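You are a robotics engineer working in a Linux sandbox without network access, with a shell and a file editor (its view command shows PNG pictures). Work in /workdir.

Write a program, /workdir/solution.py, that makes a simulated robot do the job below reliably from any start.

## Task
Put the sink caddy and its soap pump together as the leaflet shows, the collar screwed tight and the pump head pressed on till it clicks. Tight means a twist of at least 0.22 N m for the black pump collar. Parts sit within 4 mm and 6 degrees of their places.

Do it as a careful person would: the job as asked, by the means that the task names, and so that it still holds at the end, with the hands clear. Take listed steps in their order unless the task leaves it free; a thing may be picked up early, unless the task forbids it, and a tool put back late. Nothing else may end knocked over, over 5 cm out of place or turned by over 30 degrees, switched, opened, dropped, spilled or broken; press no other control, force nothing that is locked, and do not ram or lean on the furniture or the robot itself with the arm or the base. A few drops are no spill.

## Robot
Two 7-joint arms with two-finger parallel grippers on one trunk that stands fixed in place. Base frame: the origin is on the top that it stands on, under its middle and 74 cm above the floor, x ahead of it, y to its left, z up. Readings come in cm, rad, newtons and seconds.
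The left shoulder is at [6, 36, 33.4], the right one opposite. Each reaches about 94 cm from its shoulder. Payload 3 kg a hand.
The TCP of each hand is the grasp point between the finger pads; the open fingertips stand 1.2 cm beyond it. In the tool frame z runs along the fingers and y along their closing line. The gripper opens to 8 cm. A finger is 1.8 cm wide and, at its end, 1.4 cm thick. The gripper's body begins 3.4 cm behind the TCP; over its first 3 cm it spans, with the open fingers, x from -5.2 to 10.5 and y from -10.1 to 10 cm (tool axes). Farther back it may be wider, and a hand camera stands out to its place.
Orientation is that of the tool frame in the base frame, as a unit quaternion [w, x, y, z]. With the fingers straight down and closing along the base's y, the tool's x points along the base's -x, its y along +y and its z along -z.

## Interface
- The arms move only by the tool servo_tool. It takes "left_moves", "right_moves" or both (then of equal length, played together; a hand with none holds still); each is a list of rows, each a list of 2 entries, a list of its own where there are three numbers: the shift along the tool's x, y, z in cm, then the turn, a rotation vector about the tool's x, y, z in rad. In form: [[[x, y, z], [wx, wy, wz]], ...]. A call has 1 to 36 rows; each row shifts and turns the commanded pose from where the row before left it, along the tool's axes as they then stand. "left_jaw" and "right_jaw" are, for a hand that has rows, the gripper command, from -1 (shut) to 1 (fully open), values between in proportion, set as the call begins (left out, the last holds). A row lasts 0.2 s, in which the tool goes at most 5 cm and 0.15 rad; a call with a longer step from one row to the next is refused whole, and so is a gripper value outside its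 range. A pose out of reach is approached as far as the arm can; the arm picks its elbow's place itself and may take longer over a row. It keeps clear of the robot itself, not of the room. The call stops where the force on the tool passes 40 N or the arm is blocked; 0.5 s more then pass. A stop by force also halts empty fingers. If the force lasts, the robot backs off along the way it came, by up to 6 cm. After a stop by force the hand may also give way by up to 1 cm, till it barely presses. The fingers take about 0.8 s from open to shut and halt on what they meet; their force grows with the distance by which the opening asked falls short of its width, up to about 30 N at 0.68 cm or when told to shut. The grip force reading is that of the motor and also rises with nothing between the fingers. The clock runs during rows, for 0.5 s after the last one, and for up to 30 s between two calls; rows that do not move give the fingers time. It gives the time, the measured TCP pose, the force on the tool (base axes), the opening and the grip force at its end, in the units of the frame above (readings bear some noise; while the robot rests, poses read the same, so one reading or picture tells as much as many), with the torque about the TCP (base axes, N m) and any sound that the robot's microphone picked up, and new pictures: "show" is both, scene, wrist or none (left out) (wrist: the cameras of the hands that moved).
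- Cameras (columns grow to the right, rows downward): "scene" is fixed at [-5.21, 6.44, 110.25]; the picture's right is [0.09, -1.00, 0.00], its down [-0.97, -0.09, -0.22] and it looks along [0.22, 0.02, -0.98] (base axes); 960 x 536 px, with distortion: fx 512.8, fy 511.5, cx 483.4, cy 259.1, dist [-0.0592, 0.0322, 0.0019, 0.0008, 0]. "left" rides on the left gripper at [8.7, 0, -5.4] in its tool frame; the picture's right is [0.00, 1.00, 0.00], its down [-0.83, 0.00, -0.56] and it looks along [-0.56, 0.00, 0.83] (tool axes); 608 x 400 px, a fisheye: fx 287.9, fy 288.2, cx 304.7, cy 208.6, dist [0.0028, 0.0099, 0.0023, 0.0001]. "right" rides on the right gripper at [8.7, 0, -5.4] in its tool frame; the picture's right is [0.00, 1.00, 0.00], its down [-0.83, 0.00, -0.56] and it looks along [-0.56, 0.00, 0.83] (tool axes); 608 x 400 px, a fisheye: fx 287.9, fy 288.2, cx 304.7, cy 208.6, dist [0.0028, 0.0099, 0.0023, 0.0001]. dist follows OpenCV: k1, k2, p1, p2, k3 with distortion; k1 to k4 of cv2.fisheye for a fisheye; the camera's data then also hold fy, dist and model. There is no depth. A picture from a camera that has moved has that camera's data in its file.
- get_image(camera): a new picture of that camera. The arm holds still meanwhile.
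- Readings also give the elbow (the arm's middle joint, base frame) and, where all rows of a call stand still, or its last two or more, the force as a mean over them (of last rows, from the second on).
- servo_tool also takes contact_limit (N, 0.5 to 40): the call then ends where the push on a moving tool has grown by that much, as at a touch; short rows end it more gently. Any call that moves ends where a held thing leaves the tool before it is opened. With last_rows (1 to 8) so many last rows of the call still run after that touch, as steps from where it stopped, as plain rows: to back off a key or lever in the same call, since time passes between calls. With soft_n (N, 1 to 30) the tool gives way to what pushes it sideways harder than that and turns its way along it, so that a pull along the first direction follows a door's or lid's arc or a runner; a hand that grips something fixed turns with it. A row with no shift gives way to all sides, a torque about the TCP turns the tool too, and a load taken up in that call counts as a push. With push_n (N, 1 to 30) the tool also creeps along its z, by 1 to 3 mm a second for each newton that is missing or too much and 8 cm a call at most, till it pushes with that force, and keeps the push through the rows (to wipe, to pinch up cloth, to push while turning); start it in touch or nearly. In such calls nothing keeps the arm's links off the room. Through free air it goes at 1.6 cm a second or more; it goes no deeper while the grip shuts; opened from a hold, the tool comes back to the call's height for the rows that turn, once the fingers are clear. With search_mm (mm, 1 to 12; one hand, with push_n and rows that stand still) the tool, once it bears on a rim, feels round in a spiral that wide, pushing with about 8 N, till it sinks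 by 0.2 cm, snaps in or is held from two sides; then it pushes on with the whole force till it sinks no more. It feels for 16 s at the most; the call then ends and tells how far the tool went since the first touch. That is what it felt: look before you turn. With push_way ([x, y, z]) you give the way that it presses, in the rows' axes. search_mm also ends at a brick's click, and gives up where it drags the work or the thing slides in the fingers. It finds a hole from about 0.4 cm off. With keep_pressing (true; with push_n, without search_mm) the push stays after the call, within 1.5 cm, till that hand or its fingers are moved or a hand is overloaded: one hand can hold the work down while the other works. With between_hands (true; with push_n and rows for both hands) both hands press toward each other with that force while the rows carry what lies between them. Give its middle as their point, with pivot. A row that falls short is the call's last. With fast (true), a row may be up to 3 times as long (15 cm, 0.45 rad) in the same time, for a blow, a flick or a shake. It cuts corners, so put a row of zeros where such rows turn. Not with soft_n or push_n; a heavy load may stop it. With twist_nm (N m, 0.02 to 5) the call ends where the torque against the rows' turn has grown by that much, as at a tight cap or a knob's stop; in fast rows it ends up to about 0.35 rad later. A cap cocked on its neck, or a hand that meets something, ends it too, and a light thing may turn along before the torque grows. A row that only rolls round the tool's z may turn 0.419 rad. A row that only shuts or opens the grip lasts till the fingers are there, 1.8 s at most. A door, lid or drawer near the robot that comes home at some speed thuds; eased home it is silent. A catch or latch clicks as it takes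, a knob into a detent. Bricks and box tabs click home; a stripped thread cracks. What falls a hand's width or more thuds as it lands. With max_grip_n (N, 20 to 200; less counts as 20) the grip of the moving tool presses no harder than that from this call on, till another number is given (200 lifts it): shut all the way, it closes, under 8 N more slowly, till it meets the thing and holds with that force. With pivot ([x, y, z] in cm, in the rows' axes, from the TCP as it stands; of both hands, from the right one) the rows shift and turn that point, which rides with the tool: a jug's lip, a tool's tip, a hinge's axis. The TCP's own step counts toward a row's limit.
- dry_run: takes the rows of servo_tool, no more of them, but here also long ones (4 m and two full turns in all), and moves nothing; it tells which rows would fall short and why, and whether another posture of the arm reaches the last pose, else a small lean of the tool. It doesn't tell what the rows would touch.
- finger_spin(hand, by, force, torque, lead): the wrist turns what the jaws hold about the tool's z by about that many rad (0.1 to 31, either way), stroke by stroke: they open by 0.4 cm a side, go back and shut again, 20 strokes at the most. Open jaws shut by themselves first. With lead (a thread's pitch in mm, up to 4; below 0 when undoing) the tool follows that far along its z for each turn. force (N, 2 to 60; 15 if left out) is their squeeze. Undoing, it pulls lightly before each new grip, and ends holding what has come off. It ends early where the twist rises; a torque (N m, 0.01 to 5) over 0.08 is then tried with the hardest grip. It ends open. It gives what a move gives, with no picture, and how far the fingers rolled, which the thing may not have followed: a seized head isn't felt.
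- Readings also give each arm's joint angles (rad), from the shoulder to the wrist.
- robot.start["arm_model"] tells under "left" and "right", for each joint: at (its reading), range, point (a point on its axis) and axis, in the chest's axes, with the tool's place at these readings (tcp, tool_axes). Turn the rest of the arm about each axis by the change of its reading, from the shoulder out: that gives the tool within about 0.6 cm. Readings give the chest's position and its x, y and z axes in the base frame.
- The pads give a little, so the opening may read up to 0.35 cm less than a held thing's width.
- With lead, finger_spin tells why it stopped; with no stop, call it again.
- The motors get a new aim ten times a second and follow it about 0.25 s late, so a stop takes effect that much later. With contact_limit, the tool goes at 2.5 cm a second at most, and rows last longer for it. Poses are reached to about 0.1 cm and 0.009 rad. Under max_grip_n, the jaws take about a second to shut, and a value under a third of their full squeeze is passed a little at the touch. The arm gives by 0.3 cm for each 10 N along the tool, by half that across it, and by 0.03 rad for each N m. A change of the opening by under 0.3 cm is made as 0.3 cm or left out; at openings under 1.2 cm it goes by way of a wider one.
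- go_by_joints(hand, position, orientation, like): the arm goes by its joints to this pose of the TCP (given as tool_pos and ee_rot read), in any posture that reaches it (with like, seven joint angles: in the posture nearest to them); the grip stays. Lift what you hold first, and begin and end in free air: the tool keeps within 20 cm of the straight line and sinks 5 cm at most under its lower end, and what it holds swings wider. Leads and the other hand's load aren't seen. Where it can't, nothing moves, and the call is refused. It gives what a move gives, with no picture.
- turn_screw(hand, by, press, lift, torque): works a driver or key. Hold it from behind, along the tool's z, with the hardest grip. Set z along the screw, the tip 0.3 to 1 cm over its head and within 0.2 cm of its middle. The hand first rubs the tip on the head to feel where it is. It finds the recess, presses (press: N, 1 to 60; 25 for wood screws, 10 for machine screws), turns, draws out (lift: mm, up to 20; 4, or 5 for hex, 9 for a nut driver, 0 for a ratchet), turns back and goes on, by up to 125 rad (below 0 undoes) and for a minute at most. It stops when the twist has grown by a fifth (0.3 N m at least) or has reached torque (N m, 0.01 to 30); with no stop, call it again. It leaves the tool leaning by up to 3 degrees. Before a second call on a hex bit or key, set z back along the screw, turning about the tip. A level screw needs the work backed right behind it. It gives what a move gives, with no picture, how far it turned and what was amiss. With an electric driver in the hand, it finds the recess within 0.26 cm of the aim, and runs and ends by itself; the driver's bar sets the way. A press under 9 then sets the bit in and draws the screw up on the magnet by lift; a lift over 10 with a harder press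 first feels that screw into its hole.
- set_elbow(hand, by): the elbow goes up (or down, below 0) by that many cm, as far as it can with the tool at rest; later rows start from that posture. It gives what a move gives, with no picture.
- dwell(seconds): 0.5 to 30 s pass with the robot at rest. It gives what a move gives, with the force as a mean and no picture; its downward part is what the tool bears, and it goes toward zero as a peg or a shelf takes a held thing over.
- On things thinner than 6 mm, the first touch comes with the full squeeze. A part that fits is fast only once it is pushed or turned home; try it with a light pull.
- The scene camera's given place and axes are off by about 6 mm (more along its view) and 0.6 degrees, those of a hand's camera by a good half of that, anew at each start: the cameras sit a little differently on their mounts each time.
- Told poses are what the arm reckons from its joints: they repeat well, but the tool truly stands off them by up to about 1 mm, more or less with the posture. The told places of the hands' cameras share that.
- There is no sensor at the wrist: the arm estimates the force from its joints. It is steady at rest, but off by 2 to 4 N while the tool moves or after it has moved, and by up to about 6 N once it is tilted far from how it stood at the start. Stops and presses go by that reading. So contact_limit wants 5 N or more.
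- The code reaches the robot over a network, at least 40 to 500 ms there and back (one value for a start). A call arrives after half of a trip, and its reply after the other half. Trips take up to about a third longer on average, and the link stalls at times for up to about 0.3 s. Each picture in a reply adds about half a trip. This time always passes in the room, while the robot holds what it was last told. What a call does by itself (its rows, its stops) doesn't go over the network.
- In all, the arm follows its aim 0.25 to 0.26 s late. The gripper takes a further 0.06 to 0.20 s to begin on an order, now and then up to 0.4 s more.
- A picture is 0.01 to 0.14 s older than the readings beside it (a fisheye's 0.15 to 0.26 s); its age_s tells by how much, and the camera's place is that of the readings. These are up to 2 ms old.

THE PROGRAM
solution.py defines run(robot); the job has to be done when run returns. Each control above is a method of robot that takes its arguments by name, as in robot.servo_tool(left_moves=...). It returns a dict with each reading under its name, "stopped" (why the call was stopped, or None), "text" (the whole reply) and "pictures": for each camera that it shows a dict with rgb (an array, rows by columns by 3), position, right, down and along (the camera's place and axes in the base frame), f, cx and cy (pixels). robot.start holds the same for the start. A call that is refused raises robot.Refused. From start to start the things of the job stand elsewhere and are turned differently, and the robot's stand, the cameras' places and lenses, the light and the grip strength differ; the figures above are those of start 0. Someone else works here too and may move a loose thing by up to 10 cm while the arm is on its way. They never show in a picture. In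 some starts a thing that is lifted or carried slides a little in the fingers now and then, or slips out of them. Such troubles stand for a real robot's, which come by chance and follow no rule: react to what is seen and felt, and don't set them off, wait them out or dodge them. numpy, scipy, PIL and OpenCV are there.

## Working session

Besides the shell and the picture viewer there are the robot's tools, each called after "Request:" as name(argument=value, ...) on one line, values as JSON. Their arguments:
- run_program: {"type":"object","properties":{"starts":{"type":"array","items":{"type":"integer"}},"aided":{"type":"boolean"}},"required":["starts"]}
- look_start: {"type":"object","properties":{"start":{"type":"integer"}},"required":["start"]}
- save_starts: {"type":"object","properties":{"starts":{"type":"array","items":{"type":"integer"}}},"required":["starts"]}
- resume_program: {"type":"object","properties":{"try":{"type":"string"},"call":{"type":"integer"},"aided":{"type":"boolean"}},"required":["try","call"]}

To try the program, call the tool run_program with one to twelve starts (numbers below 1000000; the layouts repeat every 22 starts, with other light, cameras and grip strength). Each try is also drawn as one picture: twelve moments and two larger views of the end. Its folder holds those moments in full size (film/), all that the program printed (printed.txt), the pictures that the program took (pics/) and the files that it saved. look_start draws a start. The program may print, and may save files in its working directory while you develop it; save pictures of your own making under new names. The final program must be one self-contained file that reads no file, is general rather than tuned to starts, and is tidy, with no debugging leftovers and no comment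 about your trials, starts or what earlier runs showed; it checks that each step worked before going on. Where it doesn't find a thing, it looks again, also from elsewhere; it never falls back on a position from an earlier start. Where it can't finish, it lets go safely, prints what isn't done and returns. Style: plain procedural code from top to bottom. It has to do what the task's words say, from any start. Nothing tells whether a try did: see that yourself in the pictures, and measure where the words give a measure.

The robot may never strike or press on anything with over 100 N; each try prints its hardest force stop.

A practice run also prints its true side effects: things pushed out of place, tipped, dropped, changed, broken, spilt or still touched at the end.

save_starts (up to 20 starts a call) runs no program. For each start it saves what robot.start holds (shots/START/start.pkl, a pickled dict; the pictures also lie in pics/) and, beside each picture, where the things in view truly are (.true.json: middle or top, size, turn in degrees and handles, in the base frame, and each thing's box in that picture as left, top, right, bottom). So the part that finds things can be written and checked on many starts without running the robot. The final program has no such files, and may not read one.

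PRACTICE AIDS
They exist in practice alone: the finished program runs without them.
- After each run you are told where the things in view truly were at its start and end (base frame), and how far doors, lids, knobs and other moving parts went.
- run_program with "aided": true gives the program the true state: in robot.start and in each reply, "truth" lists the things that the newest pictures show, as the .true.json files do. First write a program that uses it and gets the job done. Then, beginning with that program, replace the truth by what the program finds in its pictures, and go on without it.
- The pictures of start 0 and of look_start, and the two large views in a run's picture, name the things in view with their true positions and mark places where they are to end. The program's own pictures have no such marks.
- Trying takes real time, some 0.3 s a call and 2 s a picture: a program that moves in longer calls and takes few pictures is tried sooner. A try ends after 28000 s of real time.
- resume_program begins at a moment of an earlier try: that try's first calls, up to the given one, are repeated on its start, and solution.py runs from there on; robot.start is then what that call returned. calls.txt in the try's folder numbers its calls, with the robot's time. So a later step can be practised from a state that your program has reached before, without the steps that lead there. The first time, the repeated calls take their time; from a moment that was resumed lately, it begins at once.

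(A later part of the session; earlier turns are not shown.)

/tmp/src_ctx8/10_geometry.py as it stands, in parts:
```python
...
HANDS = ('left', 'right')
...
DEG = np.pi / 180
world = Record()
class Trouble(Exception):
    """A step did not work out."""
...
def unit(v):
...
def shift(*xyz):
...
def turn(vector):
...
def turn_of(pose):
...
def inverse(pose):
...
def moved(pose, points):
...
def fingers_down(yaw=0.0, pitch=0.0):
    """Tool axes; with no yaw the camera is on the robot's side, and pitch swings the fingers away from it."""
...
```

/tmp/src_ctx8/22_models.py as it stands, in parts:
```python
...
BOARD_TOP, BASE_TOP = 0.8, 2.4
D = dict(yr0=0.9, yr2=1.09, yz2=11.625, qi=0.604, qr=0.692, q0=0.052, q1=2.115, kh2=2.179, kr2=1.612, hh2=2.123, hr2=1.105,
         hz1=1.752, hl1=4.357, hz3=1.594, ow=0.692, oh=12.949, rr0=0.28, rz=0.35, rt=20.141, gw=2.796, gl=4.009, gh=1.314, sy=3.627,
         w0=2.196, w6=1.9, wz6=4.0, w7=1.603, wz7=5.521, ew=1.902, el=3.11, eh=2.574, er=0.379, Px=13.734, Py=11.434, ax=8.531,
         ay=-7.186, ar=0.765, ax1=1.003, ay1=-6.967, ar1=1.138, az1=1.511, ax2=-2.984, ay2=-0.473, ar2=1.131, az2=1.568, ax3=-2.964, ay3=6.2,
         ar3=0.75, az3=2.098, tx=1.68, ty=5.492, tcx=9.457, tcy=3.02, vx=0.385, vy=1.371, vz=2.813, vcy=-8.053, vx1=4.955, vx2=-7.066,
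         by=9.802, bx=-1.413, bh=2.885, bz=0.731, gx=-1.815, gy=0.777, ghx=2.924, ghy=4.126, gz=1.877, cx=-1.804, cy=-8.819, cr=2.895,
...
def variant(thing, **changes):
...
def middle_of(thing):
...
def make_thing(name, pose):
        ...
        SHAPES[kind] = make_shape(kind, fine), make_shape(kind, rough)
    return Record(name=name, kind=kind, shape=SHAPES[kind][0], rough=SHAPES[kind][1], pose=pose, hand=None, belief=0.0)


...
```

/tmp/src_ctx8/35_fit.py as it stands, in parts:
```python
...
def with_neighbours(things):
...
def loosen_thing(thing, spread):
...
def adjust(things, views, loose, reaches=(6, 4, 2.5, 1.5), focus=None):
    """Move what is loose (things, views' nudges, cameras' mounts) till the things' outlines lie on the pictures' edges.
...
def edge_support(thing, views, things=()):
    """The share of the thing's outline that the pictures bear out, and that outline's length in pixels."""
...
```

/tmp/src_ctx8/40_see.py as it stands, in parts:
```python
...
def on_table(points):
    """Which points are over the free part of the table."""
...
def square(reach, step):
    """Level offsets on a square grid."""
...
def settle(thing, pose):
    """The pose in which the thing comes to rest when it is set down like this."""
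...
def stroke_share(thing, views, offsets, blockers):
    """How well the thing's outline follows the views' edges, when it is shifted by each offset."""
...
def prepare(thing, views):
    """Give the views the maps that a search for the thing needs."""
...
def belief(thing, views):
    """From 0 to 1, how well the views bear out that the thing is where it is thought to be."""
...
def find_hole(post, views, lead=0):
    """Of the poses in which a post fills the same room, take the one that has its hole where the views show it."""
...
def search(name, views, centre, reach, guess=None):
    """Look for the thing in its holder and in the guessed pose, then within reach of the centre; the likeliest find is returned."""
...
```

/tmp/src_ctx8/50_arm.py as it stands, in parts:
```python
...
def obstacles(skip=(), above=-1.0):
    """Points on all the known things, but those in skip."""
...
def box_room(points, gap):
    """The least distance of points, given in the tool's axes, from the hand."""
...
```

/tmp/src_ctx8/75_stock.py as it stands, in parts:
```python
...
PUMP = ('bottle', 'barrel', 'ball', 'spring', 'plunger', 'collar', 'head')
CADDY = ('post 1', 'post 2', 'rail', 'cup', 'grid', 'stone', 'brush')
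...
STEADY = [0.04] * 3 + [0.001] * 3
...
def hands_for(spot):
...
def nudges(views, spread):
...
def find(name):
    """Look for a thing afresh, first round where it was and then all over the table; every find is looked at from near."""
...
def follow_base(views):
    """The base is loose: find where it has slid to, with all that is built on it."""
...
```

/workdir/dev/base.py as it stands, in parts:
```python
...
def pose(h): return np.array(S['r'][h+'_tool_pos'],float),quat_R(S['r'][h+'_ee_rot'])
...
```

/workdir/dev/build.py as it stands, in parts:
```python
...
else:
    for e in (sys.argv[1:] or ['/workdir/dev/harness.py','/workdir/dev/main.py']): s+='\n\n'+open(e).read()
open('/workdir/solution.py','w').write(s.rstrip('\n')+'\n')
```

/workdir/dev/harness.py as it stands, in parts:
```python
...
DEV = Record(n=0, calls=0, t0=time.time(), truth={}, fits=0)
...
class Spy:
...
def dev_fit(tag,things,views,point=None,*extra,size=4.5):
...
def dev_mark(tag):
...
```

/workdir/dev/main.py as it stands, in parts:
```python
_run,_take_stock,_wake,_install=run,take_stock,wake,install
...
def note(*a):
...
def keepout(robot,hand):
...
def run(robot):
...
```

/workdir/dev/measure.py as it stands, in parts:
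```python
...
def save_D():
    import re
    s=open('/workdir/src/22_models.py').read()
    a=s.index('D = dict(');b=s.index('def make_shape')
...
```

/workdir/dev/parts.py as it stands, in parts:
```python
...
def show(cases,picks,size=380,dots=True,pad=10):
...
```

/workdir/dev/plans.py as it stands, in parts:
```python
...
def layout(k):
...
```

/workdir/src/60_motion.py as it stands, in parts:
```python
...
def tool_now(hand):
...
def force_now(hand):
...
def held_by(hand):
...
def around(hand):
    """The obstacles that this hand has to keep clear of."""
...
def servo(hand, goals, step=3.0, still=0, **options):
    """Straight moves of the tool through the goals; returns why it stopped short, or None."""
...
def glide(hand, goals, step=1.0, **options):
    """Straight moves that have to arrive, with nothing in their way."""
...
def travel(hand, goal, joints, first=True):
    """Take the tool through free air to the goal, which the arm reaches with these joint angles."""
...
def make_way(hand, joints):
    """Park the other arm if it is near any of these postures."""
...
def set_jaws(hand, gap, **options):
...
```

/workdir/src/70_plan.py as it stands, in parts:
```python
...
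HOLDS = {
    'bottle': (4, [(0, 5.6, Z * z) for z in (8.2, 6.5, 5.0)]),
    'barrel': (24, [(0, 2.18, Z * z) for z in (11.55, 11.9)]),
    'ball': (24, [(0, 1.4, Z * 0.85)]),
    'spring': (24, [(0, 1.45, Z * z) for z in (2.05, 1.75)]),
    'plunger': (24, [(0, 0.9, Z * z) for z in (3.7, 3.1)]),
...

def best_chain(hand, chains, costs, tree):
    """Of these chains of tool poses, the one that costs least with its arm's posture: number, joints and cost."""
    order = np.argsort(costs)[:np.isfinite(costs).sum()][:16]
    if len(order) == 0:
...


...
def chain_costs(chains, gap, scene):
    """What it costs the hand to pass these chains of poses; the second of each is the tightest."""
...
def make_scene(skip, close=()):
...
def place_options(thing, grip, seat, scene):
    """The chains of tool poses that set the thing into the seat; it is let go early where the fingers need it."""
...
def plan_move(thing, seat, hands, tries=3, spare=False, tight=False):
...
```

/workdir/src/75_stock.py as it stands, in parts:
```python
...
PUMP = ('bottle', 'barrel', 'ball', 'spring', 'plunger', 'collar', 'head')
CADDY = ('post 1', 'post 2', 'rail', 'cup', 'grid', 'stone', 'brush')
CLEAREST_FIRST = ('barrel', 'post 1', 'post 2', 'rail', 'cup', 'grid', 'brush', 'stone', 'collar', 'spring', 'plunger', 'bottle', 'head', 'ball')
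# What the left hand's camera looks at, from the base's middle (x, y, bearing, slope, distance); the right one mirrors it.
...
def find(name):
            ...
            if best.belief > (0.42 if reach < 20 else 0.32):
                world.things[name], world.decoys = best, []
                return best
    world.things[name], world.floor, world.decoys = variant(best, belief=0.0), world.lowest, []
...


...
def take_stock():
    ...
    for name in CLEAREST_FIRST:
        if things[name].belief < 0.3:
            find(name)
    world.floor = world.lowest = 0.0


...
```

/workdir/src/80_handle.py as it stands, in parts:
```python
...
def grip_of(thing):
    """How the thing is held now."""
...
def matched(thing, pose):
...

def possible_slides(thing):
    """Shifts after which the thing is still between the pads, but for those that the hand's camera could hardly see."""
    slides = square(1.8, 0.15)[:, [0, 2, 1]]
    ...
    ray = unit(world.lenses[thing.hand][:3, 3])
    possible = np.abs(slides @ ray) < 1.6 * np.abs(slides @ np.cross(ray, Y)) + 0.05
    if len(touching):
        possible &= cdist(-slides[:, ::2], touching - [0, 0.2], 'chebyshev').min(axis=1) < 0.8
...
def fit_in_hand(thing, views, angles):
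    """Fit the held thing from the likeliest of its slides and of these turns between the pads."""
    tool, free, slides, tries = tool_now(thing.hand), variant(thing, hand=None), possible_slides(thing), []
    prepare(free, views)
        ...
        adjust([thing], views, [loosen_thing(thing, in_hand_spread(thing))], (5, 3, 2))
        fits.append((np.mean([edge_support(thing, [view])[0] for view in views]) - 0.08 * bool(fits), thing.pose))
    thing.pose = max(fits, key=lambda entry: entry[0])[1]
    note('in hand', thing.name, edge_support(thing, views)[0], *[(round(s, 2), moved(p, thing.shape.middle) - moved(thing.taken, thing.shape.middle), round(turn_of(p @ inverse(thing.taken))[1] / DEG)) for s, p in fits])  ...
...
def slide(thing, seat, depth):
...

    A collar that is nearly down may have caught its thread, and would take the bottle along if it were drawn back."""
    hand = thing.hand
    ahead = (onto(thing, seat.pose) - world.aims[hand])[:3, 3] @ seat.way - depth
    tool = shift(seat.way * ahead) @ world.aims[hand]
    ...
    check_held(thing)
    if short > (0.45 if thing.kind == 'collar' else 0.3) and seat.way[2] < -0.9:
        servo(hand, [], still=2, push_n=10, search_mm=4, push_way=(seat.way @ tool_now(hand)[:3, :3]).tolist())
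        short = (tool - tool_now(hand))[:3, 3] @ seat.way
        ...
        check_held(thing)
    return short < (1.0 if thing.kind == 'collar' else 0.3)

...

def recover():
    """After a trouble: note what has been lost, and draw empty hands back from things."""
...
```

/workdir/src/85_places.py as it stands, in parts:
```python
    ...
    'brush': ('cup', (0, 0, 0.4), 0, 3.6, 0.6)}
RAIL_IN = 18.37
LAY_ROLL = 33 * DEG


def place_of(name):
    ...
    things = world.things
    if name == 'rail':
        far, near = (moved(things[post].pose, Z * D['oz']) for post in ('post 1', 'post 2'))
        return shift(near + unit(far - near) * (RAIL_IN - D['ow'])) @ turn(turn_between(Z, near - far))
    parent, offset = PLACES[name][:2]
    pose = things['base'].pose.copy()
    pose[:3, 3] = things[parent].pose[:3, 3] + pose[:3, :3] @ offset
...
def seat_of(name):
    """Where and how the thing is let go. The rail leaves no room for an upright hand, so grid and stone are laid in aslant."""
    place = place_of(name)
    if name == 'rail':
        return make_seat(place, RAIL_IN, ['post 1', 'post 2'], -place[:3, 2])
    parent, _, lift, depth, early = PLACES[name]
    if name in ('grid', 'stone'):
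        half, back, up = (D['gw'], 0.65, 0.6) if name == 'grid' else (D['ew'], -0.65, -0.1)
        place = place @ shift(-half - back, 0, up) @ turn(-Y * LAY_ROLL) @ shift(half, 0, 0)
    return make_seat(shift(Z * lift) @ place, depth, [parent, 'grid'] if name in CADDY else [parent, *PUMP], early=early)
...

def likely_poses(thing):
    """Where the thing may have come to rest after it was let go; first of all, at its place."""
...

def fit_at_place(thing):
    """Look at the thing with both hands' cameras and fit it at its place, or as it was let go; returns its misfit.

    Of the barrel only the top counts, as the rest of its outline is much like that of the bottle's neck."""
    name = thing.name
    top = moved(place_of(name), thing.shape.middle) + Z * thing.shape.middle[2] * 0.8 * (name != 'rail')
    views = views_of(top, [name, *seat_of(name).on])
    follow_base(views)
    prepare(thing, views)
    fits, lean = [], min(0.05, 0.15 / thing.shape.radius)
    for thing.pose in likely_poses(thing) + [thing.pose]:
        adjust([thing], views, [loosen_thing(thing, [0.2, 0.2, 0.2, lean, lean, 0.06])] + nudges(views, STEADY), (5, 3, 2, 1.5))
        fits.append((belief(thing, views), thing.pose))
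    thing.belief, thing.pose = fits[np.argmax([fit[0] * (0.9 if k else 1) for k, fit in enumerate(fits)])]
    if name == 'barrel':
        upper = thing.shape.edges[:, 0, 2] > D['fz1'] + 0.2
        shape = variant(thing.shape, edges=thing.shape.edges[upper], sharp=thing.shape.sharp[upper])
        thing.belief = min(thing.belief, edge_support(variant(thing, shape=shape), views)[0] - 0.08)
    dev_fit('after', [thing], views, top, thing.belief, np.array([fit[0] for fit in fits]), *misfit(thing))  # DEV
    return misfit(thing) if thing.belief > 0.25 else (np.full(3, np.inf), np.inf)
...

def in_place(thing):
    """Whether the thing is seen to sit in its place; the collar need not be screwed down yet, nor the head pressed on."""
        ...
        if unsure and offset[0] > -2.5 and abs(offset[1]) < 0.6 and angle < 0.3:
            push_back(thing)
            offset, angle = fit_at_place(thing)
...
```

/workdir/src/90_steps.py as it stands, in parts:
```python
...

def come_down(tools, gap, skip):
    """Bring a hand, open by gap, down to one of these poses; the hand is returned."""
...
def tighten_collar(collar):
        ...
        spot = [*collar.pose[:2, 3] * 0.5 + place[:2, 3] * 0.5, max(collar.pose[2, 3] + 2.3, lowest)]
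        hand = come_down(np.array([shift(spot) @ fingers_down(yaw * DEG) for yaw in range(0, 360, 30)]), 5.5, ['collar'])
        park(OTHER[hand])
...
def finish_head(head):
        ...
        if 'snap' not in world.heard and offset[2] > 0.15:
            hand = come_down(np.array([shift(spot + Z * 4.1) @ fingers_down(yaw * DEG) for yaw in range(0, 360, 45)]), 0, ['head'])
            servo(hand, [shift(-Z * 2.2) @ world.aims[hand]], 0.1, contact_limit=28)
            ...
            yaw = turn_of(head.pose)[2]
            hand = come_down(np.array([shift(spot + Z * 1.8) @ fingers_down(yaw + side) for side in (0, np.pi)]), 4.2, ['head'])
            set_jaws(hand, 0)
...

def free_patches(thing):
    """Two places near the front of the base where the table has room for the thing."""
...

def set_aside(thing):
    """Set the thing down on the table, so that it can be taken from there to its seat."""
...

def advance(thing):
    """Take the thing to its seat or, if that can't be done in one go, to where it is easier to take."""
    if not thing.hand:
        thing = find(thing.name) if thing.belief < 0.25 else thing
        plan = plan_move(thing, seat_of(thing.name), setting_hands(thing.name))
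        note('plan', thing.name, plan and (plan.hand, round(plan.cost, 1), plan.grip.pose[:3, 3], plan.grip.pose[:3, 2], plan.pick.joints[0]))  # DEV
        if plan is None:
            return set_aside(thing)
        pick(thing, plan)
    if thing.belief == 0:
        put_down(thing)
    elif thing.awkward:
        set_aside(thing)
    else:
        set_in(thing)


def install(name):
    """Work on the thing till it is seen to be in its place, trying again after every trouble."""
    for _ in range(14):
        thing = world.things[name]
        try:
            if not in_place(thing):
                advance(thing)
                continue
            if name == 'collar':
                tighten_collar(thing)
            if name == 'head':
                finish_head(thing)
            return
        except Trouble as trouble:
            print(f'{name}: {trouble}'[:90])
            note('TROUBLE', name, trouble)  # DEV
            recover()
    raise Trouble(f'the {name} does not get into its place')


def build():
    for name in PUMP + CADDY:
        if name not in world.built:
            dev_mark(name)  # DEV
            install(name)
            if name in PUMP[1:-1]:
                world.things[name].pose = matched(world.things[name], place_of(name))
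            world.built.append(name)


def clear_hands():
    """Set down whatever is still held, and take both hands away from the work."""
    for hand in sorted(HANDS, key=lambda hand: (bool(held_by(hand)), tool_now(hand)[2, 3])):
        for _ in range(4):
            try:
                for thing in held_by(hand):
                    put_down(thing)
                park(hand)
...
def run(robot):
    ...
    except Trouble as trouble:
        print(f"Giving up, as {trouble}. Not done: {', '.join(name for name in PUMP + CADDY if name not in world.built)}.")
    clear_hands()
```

View /tmp/a.png

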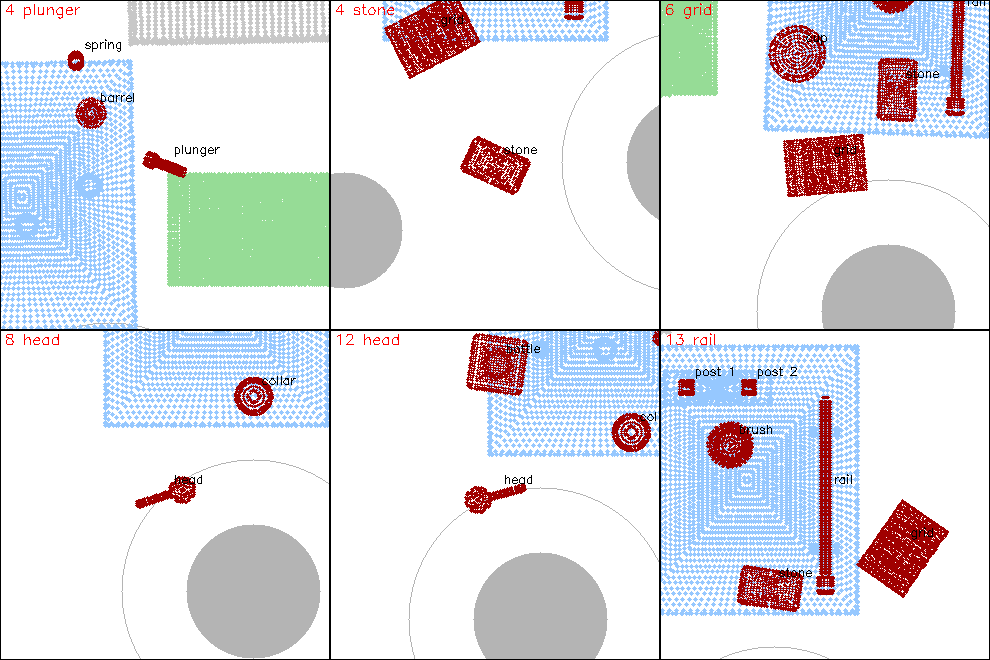

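```bash
cd /workdir; cp -r src /tmp/src_ctx9; cat > /tmp/m/ed1.py <<'E'
import re
def sub(f,a,b,n=1):
    p='/workdir/src/'+f;s=open(p).read()
    assert s.count(a)>=1,(f,a)
    assert n==0 or s.count(a)==n,(f,a,s.count(a))
    open(p,'w').write(s.replace(a,b))
def subdef(f,name,new):
    p='/workdir/src/'+f;s=open(p).read()
    m=re.search(r'^def '+name+r'\(.*?(?=^def |^[A-Z#]|\Z)',s,re.S|re.M);assert m,name
    tail='\n\n\n' if m.end()<len(s) else '\n'
    open(p,'w').write(s[:m.start()]+(new.strip('\n')+tail if new else '')+s[m.end():])
E
cat > /tmp/m/ed2.py <<'E'
exec(open('/tmp/m/ed1.py').read())
# plan
sub('70_plan.py',"for z in (11.55, 11.9)]","for z in (11.68, 11.9)]")
sub('70_plan.py','''def best_chain(hand, chains, costs, tree):''','''def best_chain(hand, chains, costs, tree, most=16):''')
sub('70_plan.py','np.isfinite(costs).sum()][:16]','np.isfinite(costs).sum()][:most]')
open('/workdir/src/70_plan.py','a').write('''

def plan_touch(chains, gap, name):
    """The best hand, and the best of these chains of poses, to work on the named thing with the jaws open by gap (None: there is none)."""
    chains = np.concatenate([chains[:, :1] @ shift(-Z * 6), chains], axis=1)
    costs = chain_costs(chains, gap, make_scene([name]))
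    ways = [variant(best_chain(hand, chains, costs, obstacles(), 48), hand=hand, gap=gap) for hand in HANDS]
    best = min(ways, key=lambda way: way.cost + 0.03 * np.linalg.norm((tool_now(way.hand) - chains[0, 0])[:3, 3]))
    return best if np.isfinite(best.cost) else None


def plan_push(thing, goal, way, far, height):
    """How shut fingers, with their tips at this height, go by far along the way and so push the thing to the goal."""
    points, middle = moved(goal, thing.shape.cloud), moved(goal, thing.shape.weight)
    tips = np.array([[x, y, 1.2] for x in (-0.95, 0.95) for y in (-1.45, 1.45)])
    leans = [np.zeros(3)] + [turn(Z * side * DEG)[:3, 0] * lean * DEG for side in range(0, 360, 45) for lean in (10, 20, 33, 45)]
    chains = []
    for tool in [turn(Z * np.arctan2(way[1], way[0])) @ turn(lean) @ fingers_down(yaw * DEG) for lean in leans for yaw in (0, 90, 180, 270)]:
        corners = moved(tool, tips)
        lowest = corners[:, 2].min()
        foot = corners[corners[:, 2] < lowest + 0.55].mean(axis=0)
        tool = shift((middle - foot) * [1, 1, 0] + Z * (height - lowest) - way * (thing.shape.radius + 3)) @ tool
        for _ in range(8):
            tool = shift(way * min(4, box_room(moved(inverse(tool), points), 0))) @ tool
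        if abs(box_room(moved(inverse(tool), points), 0)) < 0.05 and cdist(moved(tool, [[0, 0, 0.8]]), points).min() < 2:
            chains.append([shift(-way * far * part) @ tool for part in (1, 0.5, 0)])
    return plan_touch(np.array(chains), 0, thing.name) if chains else None
''')
# handle
subdef('80_handle.py','confirm','''
def best_shift(thing, views, reach):
    """The level shift, within reach, that lays the thing's outline best on the views' edges."""
    offsets = square(reach, 0.1)
    scores = stroke_share(thing, views, offsets, with_neighbours([thing])) * (1 - 0.2 * np.linalg.norm(offsets, axis=1) / reach)
    return shift(offsets[scores.argmax()])


def confirm(thing, views):
    """Fit the thing in these views of it; it has to be about where it was thought to be.

    The ball mirrors the bare table, so that its outline may be too faint to improve on what is known."""
    prepare(thing, views)
    before, fits = thing.pose, [(0.3 * (thing.kind == 'ball'), thing.pose)]
    spread = [0.4, 0.4, 0.06, 0.02, 0.02, 0.001 if HOLDS[thing.kind][0] > 4 and abs(thing.pose[2, 2]) > 0.7 else 0.1]
    for thing.pose, reaches, handicap in ((before, (8, 5, 3, 2, 1.5), 0), (best_shift(thing, views, 0.7) @ before, (3, 2, 1.5), 0.1)):
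        adjust([thing], views, [loosen_thing(thing, spread)] + nudges(views, STEADY), reaches)
        fits.append((edge_support(thing, views)[0] - handicap, thing.pose))
    thing.pose = max(fits, key=lambda entry: entry[0])[1]
    if thing.kind == 'post':
        find_hole(thing, views, 25)
    seen = belief(thing, views)
    dev_fit('confirm', [thing], views, None, seen, thing.belief, np.array([fit[0] for fit in fits]))  # DEV
    if seen < (0.12 if thing.kind == 'ball' else np.clip(0.55 * thing.belief, 0.2, 0.38)):
        thing.pose, thing.belief = before, 0.0
        raise Trouble(f'the {thing.name} is not where it was')
    if farthest(thing, thing.pose, before) > 1:
        raise Trouble(f'the {thing.name} lies differently')
''')
sub('80_handle.py','''def possible_slides(thing):
    """Shifts after which the thing is still between the pads, but for those that the hand's camera could hardly see."""''','''def possible_slides(thing, views):
    """Shifts after which the thing is still between the pads, but for those that these views could hardly show."""''')
sub('80_handle.py','''    possible = np.abs(slides @ ray) < 1.6 * np.abs(slides @ np.cross(ray, Y)) + 0.05
''','''    possible = np.abs(slides @ ray) < 1.6 * np.abs(slides @ np.cross(ray, Y)) + (0.8 if len(views) > 1 else 0.05)
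''')
sub('80_handle.py','possible_slides(thing), []','possible_slides(thing, views), []')
sub('80_handle.py','''        fits.append((np.mean([edge_support(thing, [view])[0] for view in views]) - 0.08 * bool(fits), thing.pose))
''','''        change = thing.pose @ inverse(thing.taken)
        handicap = 0.07 + 0.03 * np.linalg.norm(change[:3, 3]) + 0.3 * min(0.5, abs(turn_of(change)[1]))
        fits.append((np.mean([edge_support(thing, [view])[0] for view in views]) - handicap * bool(fits), thing.pose))
''')
sub('80_handle.py','''    A collar that is nearly down may have caught its thread, and would take the bottle along if it were drawn back."""
    hand = thing.hand
''','''    A collar that is nearly down may have caught its thread, and would take the bottle along if it were drawn back."""
    hand, laid = thing.hand, thing.kind in ('grid', 'stone')
''')
sub('80_handle.py',"and seat.way[2] < -0.9:\n","and seat.way[2] < -0.9 and not laid:\n")
sub('80_handle.py',"return short < (1.0 if thing.kind == 'collar' else 0.3)","return short < (1.0 if thing.kind == 'collar' else 0.7 if laid else 0.3)")
sub('80_handle.py','''def recover():''','''def come_down(way):
    """Bring the hand to where its work, as planned by plan_touch, begins."""
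    if way is None:
        raise Trouble('no hand gets there')
    make_way(way.hand, way.joints)
    travel(way.hand, way.chain[0], way.joints[0])
    set_jaws(way.hand, way.gap)
    glide(way.hand, [way.chain[1]], 0.6, contact_limit=9)
    return way.hand


def push(thing, goal, way, far, height):
    """Push the thing to the goal with the fingertips; False if no hand gets at it."""
    plan = plan_push(thing, goal, way, far, height)
    if plan:
        hand = come_down(plan)
        thing.pose = goal
        servo(hand, plan.chain[-1:], 0.15, still=2, contact_limit=7)
        note('pushed', thing.name, hand, way, far, plan.chain[-1][:3, 2], world.reply['stopped'], force_now(hand), (tool_now(hand) - plan.chain[-1])[:3, 3])  # DEV
        clear = shift(-way * 0.4) @ world.aims[hand]
        glide(hand, [clear, clear @ shift(-Z * 6)])
    return bool(plan)


def recover():''')
# stock
sub('75_stock.py',"CADDY = ('post 1', 'post 2', 'rail', 'cup', 'grid', 'stone', 'brush')","CADDY = ('post 1', 'post 2', 'rail', 'grid', 'cup', 'stone', 'brush')")
sub('75_stock.py','''                world.things[name], world.decoys = best, []
                return best''','''                world.things[name], world.decoys = variant(best, checked=True), []
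                return world.things[name]''')
sub('75_stock.py','''        if things[name].belief < 0.3:
            find(name)
''','''        if things[name].belief < (0.48 if name == 'ball' else 0.3):
            with suppress(Trouble):
                find(name)
''')
sub('22_models.py',"hand=None, belief=0.0)","hand=None, belief=0.0, checked=False)")
# places
sub('85_places.py','''        half, back, up = (D['gw'], 0.65, 0.6) if name == 'grid' else (D['ew'], -0.65, -0.1)
        place = place @ shift(-half - back, 0, up) @''','''        half, back, right, up = (D['gw'], 0.65, 0.15, 0.6) if name == 'grid' else (D['ew'], -0.65, 0, -0.1)
        place = place @ shift(-half - back, -right, up) @''')
sub('85_places.py','''"""Where and how the thing is let go. The rail leaves no room for an upright hand, so grid and stone are laid in aslant."""''',
'''"""Where and how the thing is let go.

    The rail leaves no room for an upright hand, so grid and stone are laid in aslant; the grid lands on the rims of its
    pocket that a finger can push it in from."""''')
subdef('85_places.py','likely_poses','''
def likely_poses(thing, views):
    """Where the thing may have come to rest after it was let go; first of all, at its place."""
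    place, (ahead, left) = matched(thing, place_of(thing.name)), world.things['base'].pose[:3, :2].T
    if thing.name == 'grid':
        return [place] + [settle(thing, shift(Z - ahead * back - left * 0.3) @ place) for back in (0, 0.4, 0.8, 1.2, 1.6)]
    if thing.name == 'stone':
        return [place, best_shift(variant(thing, pose=place), views, 1.4) @ place]
    shifts = {'collar': [Z * 0.45, Z * 0.9], 'head': [Z * 0.8], 'rail': [-left * far for far in (0.4, 0.8, 1.3)]}
    return [place] + [shift(offset) @ place for offset in shifts.get(thing.name, [])]


def end_support(thing, views, height):
    """How well the views bear out the part of the thing that is beyond this height."""
    upper = thing.shape.edges[:, 0, 2] > height
    return edge_support(variant(thing, shape=variant(thing.shape, edges=thing.shape.edges[upper], sharp=thing.shape.sharp[upper])), views)[0]
''')
subdef('85_places.py','fit_at_place','''
def fit_at_place(thing):
    """Look at the thing with both hands' cameras and fit it at its place, or as it was let go; returns its misfit.

    Only its knob tells how far the rail is in, and only its top tells the barrel from the bottle's neck."""
    name = thing.name
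    top = moved(place_of(name), thing.shape.middle * [1, 1, 1.8])
    views = views_of(top, [name, *seat_of(name).on])
    follow_base(views)
    prepare(thing, views)
    fits, lean = [], min(0.05, 0.15 / thing.shape.radius)
    for thing.pose in likely_poses(thing, views) + [thing.pose]:
        adjust([thing], views, [loosen_thing(thing, [0.2, 0.2, 0.2, lean, lean, 0.06])] + nudges(views, STEADY), (5, 3, 2, 1.5))
        fits.append(((end_support(thing, views, D['rl'] - 0.1) if name == 'rail' else belief(thing, views)) * (0.92 if fits else 1), thing.pose))
    thing.pose = max(fits, key=lambda entry: entry[0])[1]
    thing.belief = min(belief(thing, views), end_support(thing, views, D['fz1'] + 0.2) - 0.08 if name == 'barrel' else 1)
    dev_fit('after', [thing], views, top, thing.belief, np.array([fit[0] for fit in fits]), *misfit(thing))  # DEV
    return misfit(thing) if thing.belief > 0.25 else (np.full(3, np.inf), np.inf)
''')
subdef('85_places.py','in_place','''
def push_home(thing, offset, angle, first):
    """Push the rail, the grid or the stone the last of the way to its place; False if it needs no push, or none can be given."""
    place, (ahead, left, _) = matched(thing, place_of(thing.name)), world.things['base'].pose[:3, :3].T
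    if np.abs(offset[:2]).max() > 2.5 or abs(offset[2]) > 1 or angle > 0.3:
        return False
    if thing.name == 'rail':
        return offset[1] < -0.2 and push(thing, shift(left * 0.25) @ place, left, 1.1 - offset[1], place[2, 3] - 0.7)
    if thing.name == 'grid':
        if not (first or offset[0] < -0.2 or offset[2] > 0.15 or angle > 2.5 * DEG) or offset[1] > 0.6:
            return False
        pushed = push(thing, shift(left * offset[1]) @ place, ahead, max(-offset[0], 1.5) + 0.5, BASE_TOP + 0.35)
        return push(thing, shift(left * 0.1) @ place, left, max(-offset[1], 0.3) + 0.7, BASE_TOP + 0.35) or pushed
    axis = int(abs(offset[1]) > abs(offset[0]))
    way = (ahead, left)[axis] * -np.sign(offset[axis])
    return abs(offset[axis]) > 0.2 and push(thing, shift(-way * offset[axis] * np.sign(offset[axis]) * -1) @ thing.pose, way, abs(offset[axis]) + 0.7, place[2, 3] + 0.6)


def in_place(thing):
    """Whether the thing is seen to sit in its place; the collar need not be screwed down yet, nor the head pressed on."""
    if thing.hand or np.linalg.norm(misfit(thing)[0][:2]) > 3:
        return False
    if thing.name in ('ball', 'spring'):
        return in_bore(thing)
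    offset, angle = fit_at_place(thing)
    for again in range(4 if thing.name in ('rail', 'grid', 'stone') else 0):
        if not push_home(thing, offset, angle, not again):
            break
        offset, angle = fit_at_place(thing)
    if thing.name == 'rail':
        return np.linalg.norm(offset) < 1.5
    if thing.name == 'collar':
        return np.linalg.norm(offset[:2]) < 0.4 and -0.3 < offset[2] < 1.9 and angle < 10 * DEG
    if thing.name == 'head':
        return np.linalg.norm(offset[:2]) < 0.45 and -0.4 < offset[2] < 1.1 and angle < 0.6
    return np.linalg.norm(offset[:2]) < (0.33 if thing.name == 'stone' else 0.45) and abs(offset[2]) < 0.35 and angle < 5.5 * DEG
''')
sub('85_places.py',"shift(-way * offset[axis] * np.sign(offset[axis]) * -1) @ thing.pose","shift(way * abs(offset[axis])) @ thing.pose")
# steps
subdef('90_steps.py','come_down','')
subdef('90_steps.py','push_back','')
sub('90_steps.py',"come_down(np.array([shift(spot) @ fingers_down(yaw * DEG) for yaw in range(0, 360, 30)]), 5.5, ['collar'])",
 "come_down(plan_touch(np.array([[shift(spot) @ fingers_down(yaw * DEG)] for yaw in range(0, 360, 30)]), 5.5, 'collar'))")
sub('90_steps.py',"come_down(np.array([shift(spot + Z * 4.1) @ fingers_down(yaw * DEG) for yaw in range(0, 360, 45)]), 0, ['head'])",
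 "come_down(plan_touch(np.array([[shift(spot + Z * 4.1) @ fingers_down(yaw * DEG)] for yaw in range(0, 360, 45)]), 0, 'head'))")
sub('90_steps.py',"come_down(np.array([shift(spot + Z * 1.8) @ fingers_down(yaw + side) for side in (0, np.pi)]), 4.2, ['head'])",
 "come_down(plan_touch(np.array([[shift(spot + Z * 1.8) @ fingers_down(yaw + side)] for side in (0, np.pi)]), 4.2, 'head'))")
sub('90_steps.py','''    if name == 'rail':
        slide(thing, seat, 0)
''','''    if name == 'rail':
        slide(thing, seat, -POST_PLAY)
        for post in seat.on:
            world.things[post].pose = matched(world.things[post], place_of(post))
''')
sub('85_places.py',"RAIL_IN = 18.37\n","RAIL_IN = 18.37\nPOST_PLAY = 0.65\n")
subdef('90_steps.py','free_patches','''
def room_at(spots, tree):
    """How far these spots are from the tree's points and from the robot."""
    feet = [[-1, 0]] + [world.arms[hand].point[0, :2] for hand in HANDS]
    return np.minimum(tree.query(spots)[0], (cdist(spots[:, :2], feet) - [9, 14, 14]).min(axis=1))


def free_patches(thing):
    """Two places near the front of the base where the table has room for the thing."""
    spots = world.origin + square(36, 2)
    spots = spots[on_table(spots)]
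    worth = np.minimum(room_at(spots + Z * 0.5, obstacles([thing.name])), thing.shape.radius + 7)
    worth -= 0.15 * np.linalg.norm(spots - world.origin + X * 14, axis=1)
    first = spots[worth.argmax()]
    return first, spots[np.argmax(worth - 100 * (np.linalg.norm(spots - first, axis=1) < 12))]
''')
subdef('90_steps.py','set_aside','''
def plan_ahead(thing, without=None):
    """A plan to take the thing to its seat once all that comes before it is built, and another thing is out of the way."""
    things = world.things
    world.things = {name: other for name, other in things.items() if name != without}
    for name in ORDER[:ORDER.index(thing.name)]:
        if name not in world.built:
            world.things[name] = variant(things[name], hand=None, pose=place_of(name))
    plan = plan_move(thing, seat_of(thing.name), setting_hands(thing.name), 1)
    world.things = things
    return plan


def set_aside(thing):
    """Set the thing down on the table, so that it can be taken from there to its seat; False if there is no way to."""
    for seat in islice((seat for seat in spare_seats(thing) if plan_ahead(variant(thing, hand=None, pose=seat.pose))), 6):
        if thing.hand:
            chains, costs = place_options(thing, grip_of(thing), seat, make_scene([thing.name]))
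            plan = np.isfinite(best_chain(thing.hand, chains, costs, around(thing.hand)).cost)
        else:
            plan = plan_move(thing, seat, hands_for(middle_of(thing)), 2, spare=True)
        if plan:
            note('aside', thing.name, seat.pose[:3, 3], seat.pose[:3, 2])  # DEV
            if not thing.hand:
                pick(thing, plan)
            bring(thing, lambda _: seat)
            servo(thing.hand, [onto(thing, seat.pose)], 0.3, contact_limit=7)
            thing.belief = 0.0
            let_go(thing)
            return True
    return False


def shove(thing):
    """Push the thing along to where it has more room; False if there is no way to."""
    scene, points = make_scene([thing.name]), moved(thing.pose, thing.rough.cloud)
    steps = np.array([turn(Z * bearing * DEG)[:3, 0] * far for bearing in range(0, 360, 20) for far in (3, 6, 9)])
    room = np.minimum(room_at(middle_of(thing) + steps, scene.others), thing.shape.radius + 7) - 0.1 * np.linalg.norm(steps, axis=1)
    for step in steps[np.argsort(-room)[:30]]:
        path = points + Z * 0.45 + np.linspace(0, 1, 10)[:, None, None] * step
        free = scene.all.query(path, distance_upper_bound=0.5)[0].min(axis=1)
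        if free[1:].min() >= min(0.35, free[0]) and on_table(path[-1]).all():
            if push(thing, shift(step) @ thing.pose, unit(step), np.linalg.norm(step) + 0.5, points[:, 2].min() + 0.4):
                thing.belief = 0.0
                return True
    return False


def ease(thing):
    """Make the thing easier to take: set a neighbour aside that is in the way, or else the thing itself, or shove it."""
    tree = cKDTree(moved(thing.pose, thing.rough.cloud))
    later = {name: tree.query(middle_of(world.things[name]))[0] for name in ORDER[ORDER.index(thing.name) + 1:]}
    for name in sorted(later, key=later.get):
        if later[name] < 10 and plan_ahead(thing, name) and set_aside(located(name)):
            return
    if not set_aside(thing) and not shove(thing):
        thing.belief = 0.0
        raise Trouble(f'there is no way to grip the {thing.name}')


def located(name):
    return find(name) if world.things[name].belief < 0.25 else world.things[name]
''')
subdef('90_steps.py','advance','''
def advance(thing):
    """Take the thing to its seat or, if that can't be done in one go, to where it is easier to take."""
    if not thing.hand:
        thing = located(thing.name)
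        plan = plan_move(thing, seat_of(thing.name), setting_hands(thing.name))
        note('plan', thing.name, plan and (plan.hand, round(plan.cost, 1), plan.grip.pose[:3, 3], plan.grip.pose[:3, 2], plan.pick.joints[0]))  # DEV
        if plan is None:
            return ease(thing) if thing.checked else find(thing.name)
        pick(thing, plan)
    if thing.belief > 0 and not thing.awkward:
        set_in(thing)
    elif thing.belief == 0 or not set_aside(thing):
        put_down(thing)


def free_up(name):
    """While the base is bare, move a thing off that could not be taken from beside it later; True if none has to be."""
    offset = np.abs(moved(inverse(world.things['base'].pose), middle_of(world.things[name])))[:2] - [D['Bx'], D['By']]
    if offset.max() > 9 or plan_ahead(located(name)):
        return True
    return ease(world.things[name]) if world.things[name].checked else not find(name)
''')
subdef('90_steps.py','install','''
def install(name):
    """Take the thing a step further; True once it is seen to be in its place, and fast there."""
    thing = world.things[name]
    if not in_place(thing):
        advance(thing)
        return False
    if name == 'collar':
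        tighten_collar(thing)
    if name == 'head':
        finish_head(thing)
    return True


def persist(work, name, tries):
    """Repeat the work on the thing till it is done, and go on after every trouble; False if it never is."""
    for _ in range(tries):
        try:
            for thing in [thing for hand in HANDS for thing in held_by(hand) if work is not install or thing.name != name]:
                put_down(thing)
            if work(name):
                return True
        except Trouble as trouble:
            print(f'{name}: {trouble}'[:90])
            note('TROUBLE', name, trouble)  # DEV
            recover()
    return False
''')
subdef('90_steps.py','build','''
def build():
    for name in ORDER:  # DEV
        if world.built:  # DEV
            break  # DEV
        dev_mark('free ' + name) if name == 'bottle' else None  # DEV
    for name in ORDER[1:] * (not world.built):
        persist(free_up, name, 5)
    for name in ORDER:
        if name not in world.built:
            dev_mark(name)  # DEV
            if not persist(install, name, 16):
                raise Trouble(f'the {name} does not get into its place')
            if name in PUMP[1:-1]:
                world.things[name].pose = matched(world.things[name], place_of(name))
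            world.built.append(name)
''')
sub('90_steps.py',"name for name in PUMP + CADDY if","name for name in ORDER if")
sub('75_stock.py',"CLEAREST_FIRST = ","ORDER = PUMP + CADDY\nCLEAREST_FIRST = ")
E
python /tmp/m/ed2.py; head -16 src/10_geometry.py; cat dev/main.py; grep -n "def dev_mark" -A22 dev/harness.py
```

```text
from functools import cache
from types import SimpleNamespace as Record

import cv2
import numpy as np
from scipy.sparse.csgraph import dijkstra
from scipy.spatial import cKDTree
from scipy.spatial.distance import cdist
from scipy.spatial.transform import Rotation

HANDS = ('left', 'right')
OTHER = {'left': 'right', 'right': 'left'}
X, Y, Z = np.eye(3)
DEG = np.pi / 180
world = Record()

_run,_take_stock,_wake,_install=run,take_stock,wake,install
try: MODE=json.load(open('/workdir/modes.json')).get(os.getcwd().split('start')[-1].split('_')[0],'')
except Exception: MODE=''
def wake(robot):
    DEV.resumed=dev_resume(robot)
    if not DEV.resumed:
        _wake(robot);DEV.truth=truth_list(robot.start.get('truth') or [])
def take_stock():
    if not DEV.resumed: _take_stock()
class Abort(Exception): pass
_note=note
DEV.ntrouble=0
def note(*a):
    _note(*a)
    if a[0] in('TROUBLE','search','plan') and world.reply['t']>json.load(open('/workdir/modes.json')).get('cap',1e9): raise Abort('too long')
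    if a[0]=='TROUBLE':
        DEV.ntrouble+=1
        if DEV.ntrouble>=int(json.load(open('/workdir/modes.json')).get('max',99)): raise Abort('too many troubles')
if MODE in('pump','caddy'):
    import inspect
    _names=PUMP if MODE=='pump' else CADDY
    def build(_b=build):
        global PUMP,CADDY
        class Only(tuple):
            def __add__(s,o): return _names
        PUMP=Only(PUMP);_b()
def keepout(robot,hand):
    _wake(robot);rng=np.random.default_rng(len(hand));out=[];side=1 if hand=='left' else -1
    for h in HANDS[::-1]: park(h)
    world.origin=np.array([60.,0,0]);world.things['leaflet']=make_thing('leaflet',shift(200,0,0));world.floor=12.5;tree=obstacles()
    t0=time.time();k=0
    while time.time()-t0<1300 and k<70:
        own=k%6!=5;axis=world.arms[hand if own else OTHER[hand]].point[0]*[1,1,0]
        b=side*(rng.uniform(-70,75) if own else rng.uniform(0,80))*DEG;rad=np.array([np.cos(b),np.sin(b),0])
        yaw=rng.uniform(0,2*np.pi);pitch=rng.choice([0,0,15,-15,30,-30,45,-45])*DEG
        T=shift(axis+rad*rng.uniform(21,25)+Z*rng.uniform(14.5,19))@fingers_down(yaw,pitch)
        if hand_room([T],4,tree)[0]<0.3: continue
        q,c=postures(hand,np.array([[shift(-rad*6)@T if own else shift(-rad*2)@T,T]]),tree)
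        if not np.isfinite(c[0]): continue
        try: travel(hand,T,q[0,1])
        except Trouble as e: note('no',e);continue
        k+=1;set_jaws(hand,rng.choice([3,8]));rec=dict(T=T,q0=joints_now(hand),gap=gap_now(hand),dry=[],own=own,other=joints_now(OTHER[hand]))
        for z in (1.5,5,9,14):
            A=shift(Z*(z-T[2,3]))@T;B=shift(-rad*16)@A
            r=robot.dry_run(**{hand+'_moves':[row_between(T,A)]+[row_between(blend(A,B,j/8),blend(A,B,(j+1)/8)) for j in range(8)]});rec['dry'].append((A,B,r['text']))
        servo(hand,[shift(-rad*14)@T],1.0);rec.update(q=joints_now(hand),tool=tool_now(hand),text=world.reply['text']);world.aims[hand]=tool_now(hand)
        servo(hand,[T],2.0);out.append(rec);pickle.dump(dict(out=out,arms=world.arms),open('keep.pkl','wb'))
def run(robot):
    try:
        if MODE in HANDS: keepout(Spy(robot),MODE)
        else: _run(Spy(robot))
    except Exception: _note(traceback.format_exc());print(traceback.format_exc()[-300:])
    import resource;note('END cpu %.0f rss %.0f'%(time.process_time(),resource.getrusage(0).ru_maxrss/1e3));print('t %.0f cpu %.0f calls %d'%(world.reply['t'],time.process_time(),DEV.calls))
73:def dev_mark(tag):
74-    DEV.step=tag
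75-    w={k:v for k,v in vars(world).items() if k not in('robot','things','reply')}
76-    pickle.dump(dict(w=w,things=things_state(),reply={k:v for k,v in world.reply.items() if k!='pictures'},calls=DEV.calls,truth=DEV.truth,tag=tag),open('ck_%04d.pkl'%DEV.calls,'wb'))
77-    note('=== MARK',tag)
78-def dev_restore(file):
79-    c=pickle.load(open(file,'rb'));vars(world).update(c['w']);world.reply=c['reply'];DEV.calls=c['calls'];DEV.truth=c['truth']
80-    world.things={}
81-    for n,d in c['things'].items():
82-        world.things[n]=make_thing(n,d['pose']);vars(world.things[n]).update(d)
83-    return c['tag']
84-def dev_resume(robot):
85-    """True if this is a resumed try (state comes from /workdir/resume.txt)."""
86-    if 'arm_model' in robot.start and robot.start.get('t',0)==0: return None
87-    tag=dev_restore(open('/workdir/resume.txt').read().strip());world.robot=robot
88-    note('resumed',tag,robot.start.get('t'),world.reply['t'])
89-    return tag
90-def truth_world():
91-    T=truth_things(DEV.truth)
92-    if 'pump board' not in T: T['pump board']=make_thing('pump board',T['barrel'].pose@shift(-8.5,7.2,-0.8))
93-    if 'caddy board' not in T: T['caddy board']=make_thing('caddy board',T['post 1'].pose@turn(-Z*np.pi/2)@shift(-9.5,-6.2,-1.0))
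94-    if 'base' not in T:
95-        m=(T['pump board'].pose[:3,3]+T['caddy board'].pose[:3,3])/2-[2.8,0,0]
```

```bash
cd /workdir; cat > /tmp/m/ed3.py <<'E'
exec(open('/tmp/m/ed1.py').read())
sub('10_geometry.py',"from functools import cache\n","from contextlib import suppress\nfrom functools import cache\nfrom itertools import islice\n")
subdef('90_steps.py','free_up','''
def free_up(name):
    """While the base is bare, move a thing off that could not be taken from beside it later; True if there is no need to."""
    offset = np.abs(moved(inverse(world.things['base'].pose), middle_of(world.things[name])))[:2] - [D['Bx'], D['By']]
    if offset.max() > 9 or plan_ahead(located(name)):
        return True
    ease(world.things[name])
    return False
''')
sub('90_steps.py',"return ease(thing) if thing.checked else find(thing.name)","return ease(thing)")
sub('90_steps.py','''or else the thing itself, or shove it."""
''','''or else the thing itself, or shove it.

    First of all, a thing that has only been seen from afar is looked at from near."""
    if not thing.checked:
        find(thing.name)
        return
''')
subdef('90_steps.py','build','''
def build():
    if not world.built:  # DEV
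        dev_mark('free')  # DEV
    for name in ORDER[1:]:
        if world.built:  # DEV
            break  # DEV
        persist(free_up, name, 5)
    for name in ORDER:
        if name in world.built:  # DEV
            continue  # DEV
        dev_mark(name)  # DEV
        if not persist(install, name, 16):
            raise Trouble(f'the {name} does not get into its place')
        if name in PUMP[1:-1]:
            world.things[name].pose = matched(world.things[name], place_of(name))
        world.built.append(name)
''')
E
python /tmp/m/ed3.py
python - <<'E'
s=open('/workdir/dev/main.py').read()
a=s.index("if MODE in('pump','caddy'):");b=s.index("def run(robot):")
s=s[:a]+"""if MODE in('pump','caddy'): ORDER=PUMP if MODE=='pump' else CADDY
elif MODE: ORDER=tuple(MODE.split(','))
"""+s[b:]
s=s.replace("""        if MODE in HANDS: keepout(Spy(robot),MODE)
        else: _run(Spy(robot))
""","""        _run(Spy(robot))
""")
open('/workdir/dev/main.py','w').write(s)
E
cat > /tmp/m/c.py <<'E'
__name__='x'
exec(open('/workdir/dev/plans.py').read())
class Done(Exception): pass
def pick(thing,plan): raise Done('pick %s %s cost %.1f w %.1f open %.1f grip %s %s'%(thing.name,plan.hand,plan.cost,plan.grip.width,plan.grip.open,plan.grip.pose[:3,3].round(1),plan.grip.pose[:3,2].round(1)))
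def push(thing,goal,way,far,height):
    p=plan_push(thing,goal,way,far,height)
    if p:
        print('    shove',thing.name,p.hand,round(p.cost,1),way.round(1),round(far,1),p.chain[1][:3,2].round(1),p.chain[1][:3,0].round(1));thing.pose=settle(thing,goal)
    return bool(p)
def note(*a):
    if a[0]=='aside': print('    ',a[0],a[1],a[2].round(0),a[3].round(1));NOTE[:]=[a]
NOTE=[]
def try_ease(n,label):
    for rep in range(3):
        t0=time.time();T[n].checked=True
        try: ease(T[n]);r='shoved'
        except (Done,Trouble) as e: r='%s'%e
        print(k,label,n,np.round(middle_of(T[n])[:2]),r,'%.0fs'%(time.time()-t0),flush=True)
        for t in T.values(): t.belief=1
        if r.startswith('pick'):
            m=NOTE[0][1];T[m].pose=next(s.pose for s in spare_seats(T[m]) if np.allclose(s.pose[:3,3],NOTE[0][2]))
        if r.startswith('there') or plan_ahead(T[n]): return
for k in map(int,sys.argv[1:]):
    T=layout(k)
    if T is None: continue
    for t in T.values(): t.belief=1
    for n in ORDER[1:]:
        if not hasattr(T[n],'missing') and (np.abs(moved(inverse(T['base'].pose), middle_of(T[n])))[:2] - [D['Bx'], D['By']]).max()<9 and not plan_ahead(T[n]): try_ease(n,'AHEAD')
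    for n in ORDER:
        if not hasattr(T[n],'missing'):
            t0=time.time();p=plan_move(T[n],seat_of(n),setting_hands(n));dt=time.time()-t0
            if p is None: try_ease(n,'NONE %.0fs'%dt)
            elif p.cost>7 or dt>10: print(k,n,np.round(middle_of(T[n])[:2]),p.hand,round(float(p.cost),1),round(p.grip.open-p.grip.width,1),'%.0fs'%dt,flush=True)
        T[n].pose=place_of(n);world.built.append(n)
E
export OPENBLAS_NUM_THREADS=1; (python /tmp/m/c.py 4 6 17 > /tmp/m/c1.txt 2>&1 &  python /tmp/m/c.py 8 12 13 > /tmp/m/c2.txt 2>&1; wait); cat /tmp/m/c1.txt /tmp/m/c2.txt
```

```text
     aside plunger [12. 13.  1.] [ 0.7  0.7 -0.1]
4 AHEAD plunger [36. 30.] pick plunger right cost 7.9 w 1.4 open 3.0 grip [0.7 0.  1.3] [-1.   0.  -0.3] 15s
4 plunger [13. 14.] right 9.0 1.6 3s
4 collar [11. 56.] left 8.4 1.6 3s
     aside head [13. 15.  0.] [0. 0. 1.]
4 NONE 4s head [13. 50.] pick head left cost 8.5 w 2.6 open 4.2 grip [-0.2 -0.1  2.3] [ 0.6  0.4 -0.7] 12s
     aside stone [13. 14.  0.] [0. 0. 1.]
4 NONE 10s stone [  6. -16.] pick stone right cost 9.5 w 6.2 open 7.0 grip [-1.3  0.   2.5] [-0.1  0.  -1. ] 26s
6 rail [ 36. -43.] right 7.2 1.6 2s
6 NONE 2s grid [ 21. -30.] there is no way to grip the grid 26s
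6 stone [ 29. -37.] left 7.6 1.6 1s
     aside ball [20. 11.  0.] [0. 0. 1.]
17 AHEAD ball [32. 26.] pick ball right cost 4.5 w 1.4 open 3.0 grip [0.5 0.  1.7] [ 0.  0. -1.] 12s
     aside plunger [19. -0.  1.] [-0.7  0.7 -0.1]
17 AHEAD plunger [42. 25.] pick plunger left cost 5.6 w 0.9 open 1.7 grip [-0.8  0.1  2.5] [ 1.  -0.1  0.1] 15s
17 rail [ 34. -28.] right 7.7 1.6 2s
17 stone [ 26. -23.] left 7.3 1.6 1s
     aside ball [20. 11.  0.] [0. 0. 1.]
8 AHEAD ball [33. 26.] pick ball right cost 4.8 w 1.4 open 3.0 grip [0.5 0.  1.7] [ 0.  0. -1.] 10s
8 NONE 3s head [16. 45.] there is no way to grip the head 32s
8 stone [ 18. -25.] left 8.0 1.6 1s
12 NONE 3s head [19. 41.] there is no way to grip the head 33s
12 rail [ 37. -40.] right 7.4 1.6 2s
     aside stone [18. -4.  0.] [0. 0. 1.]
13 NONE 3s rail [ 35. -41.] pick stone left cost 8.0 w 6.2 open 7.8 grip [0.9 0.  2.1] [ 0.  0. -1.] 5s
13 grid [ 30. -49.] right 9.2 1.6 1s
```

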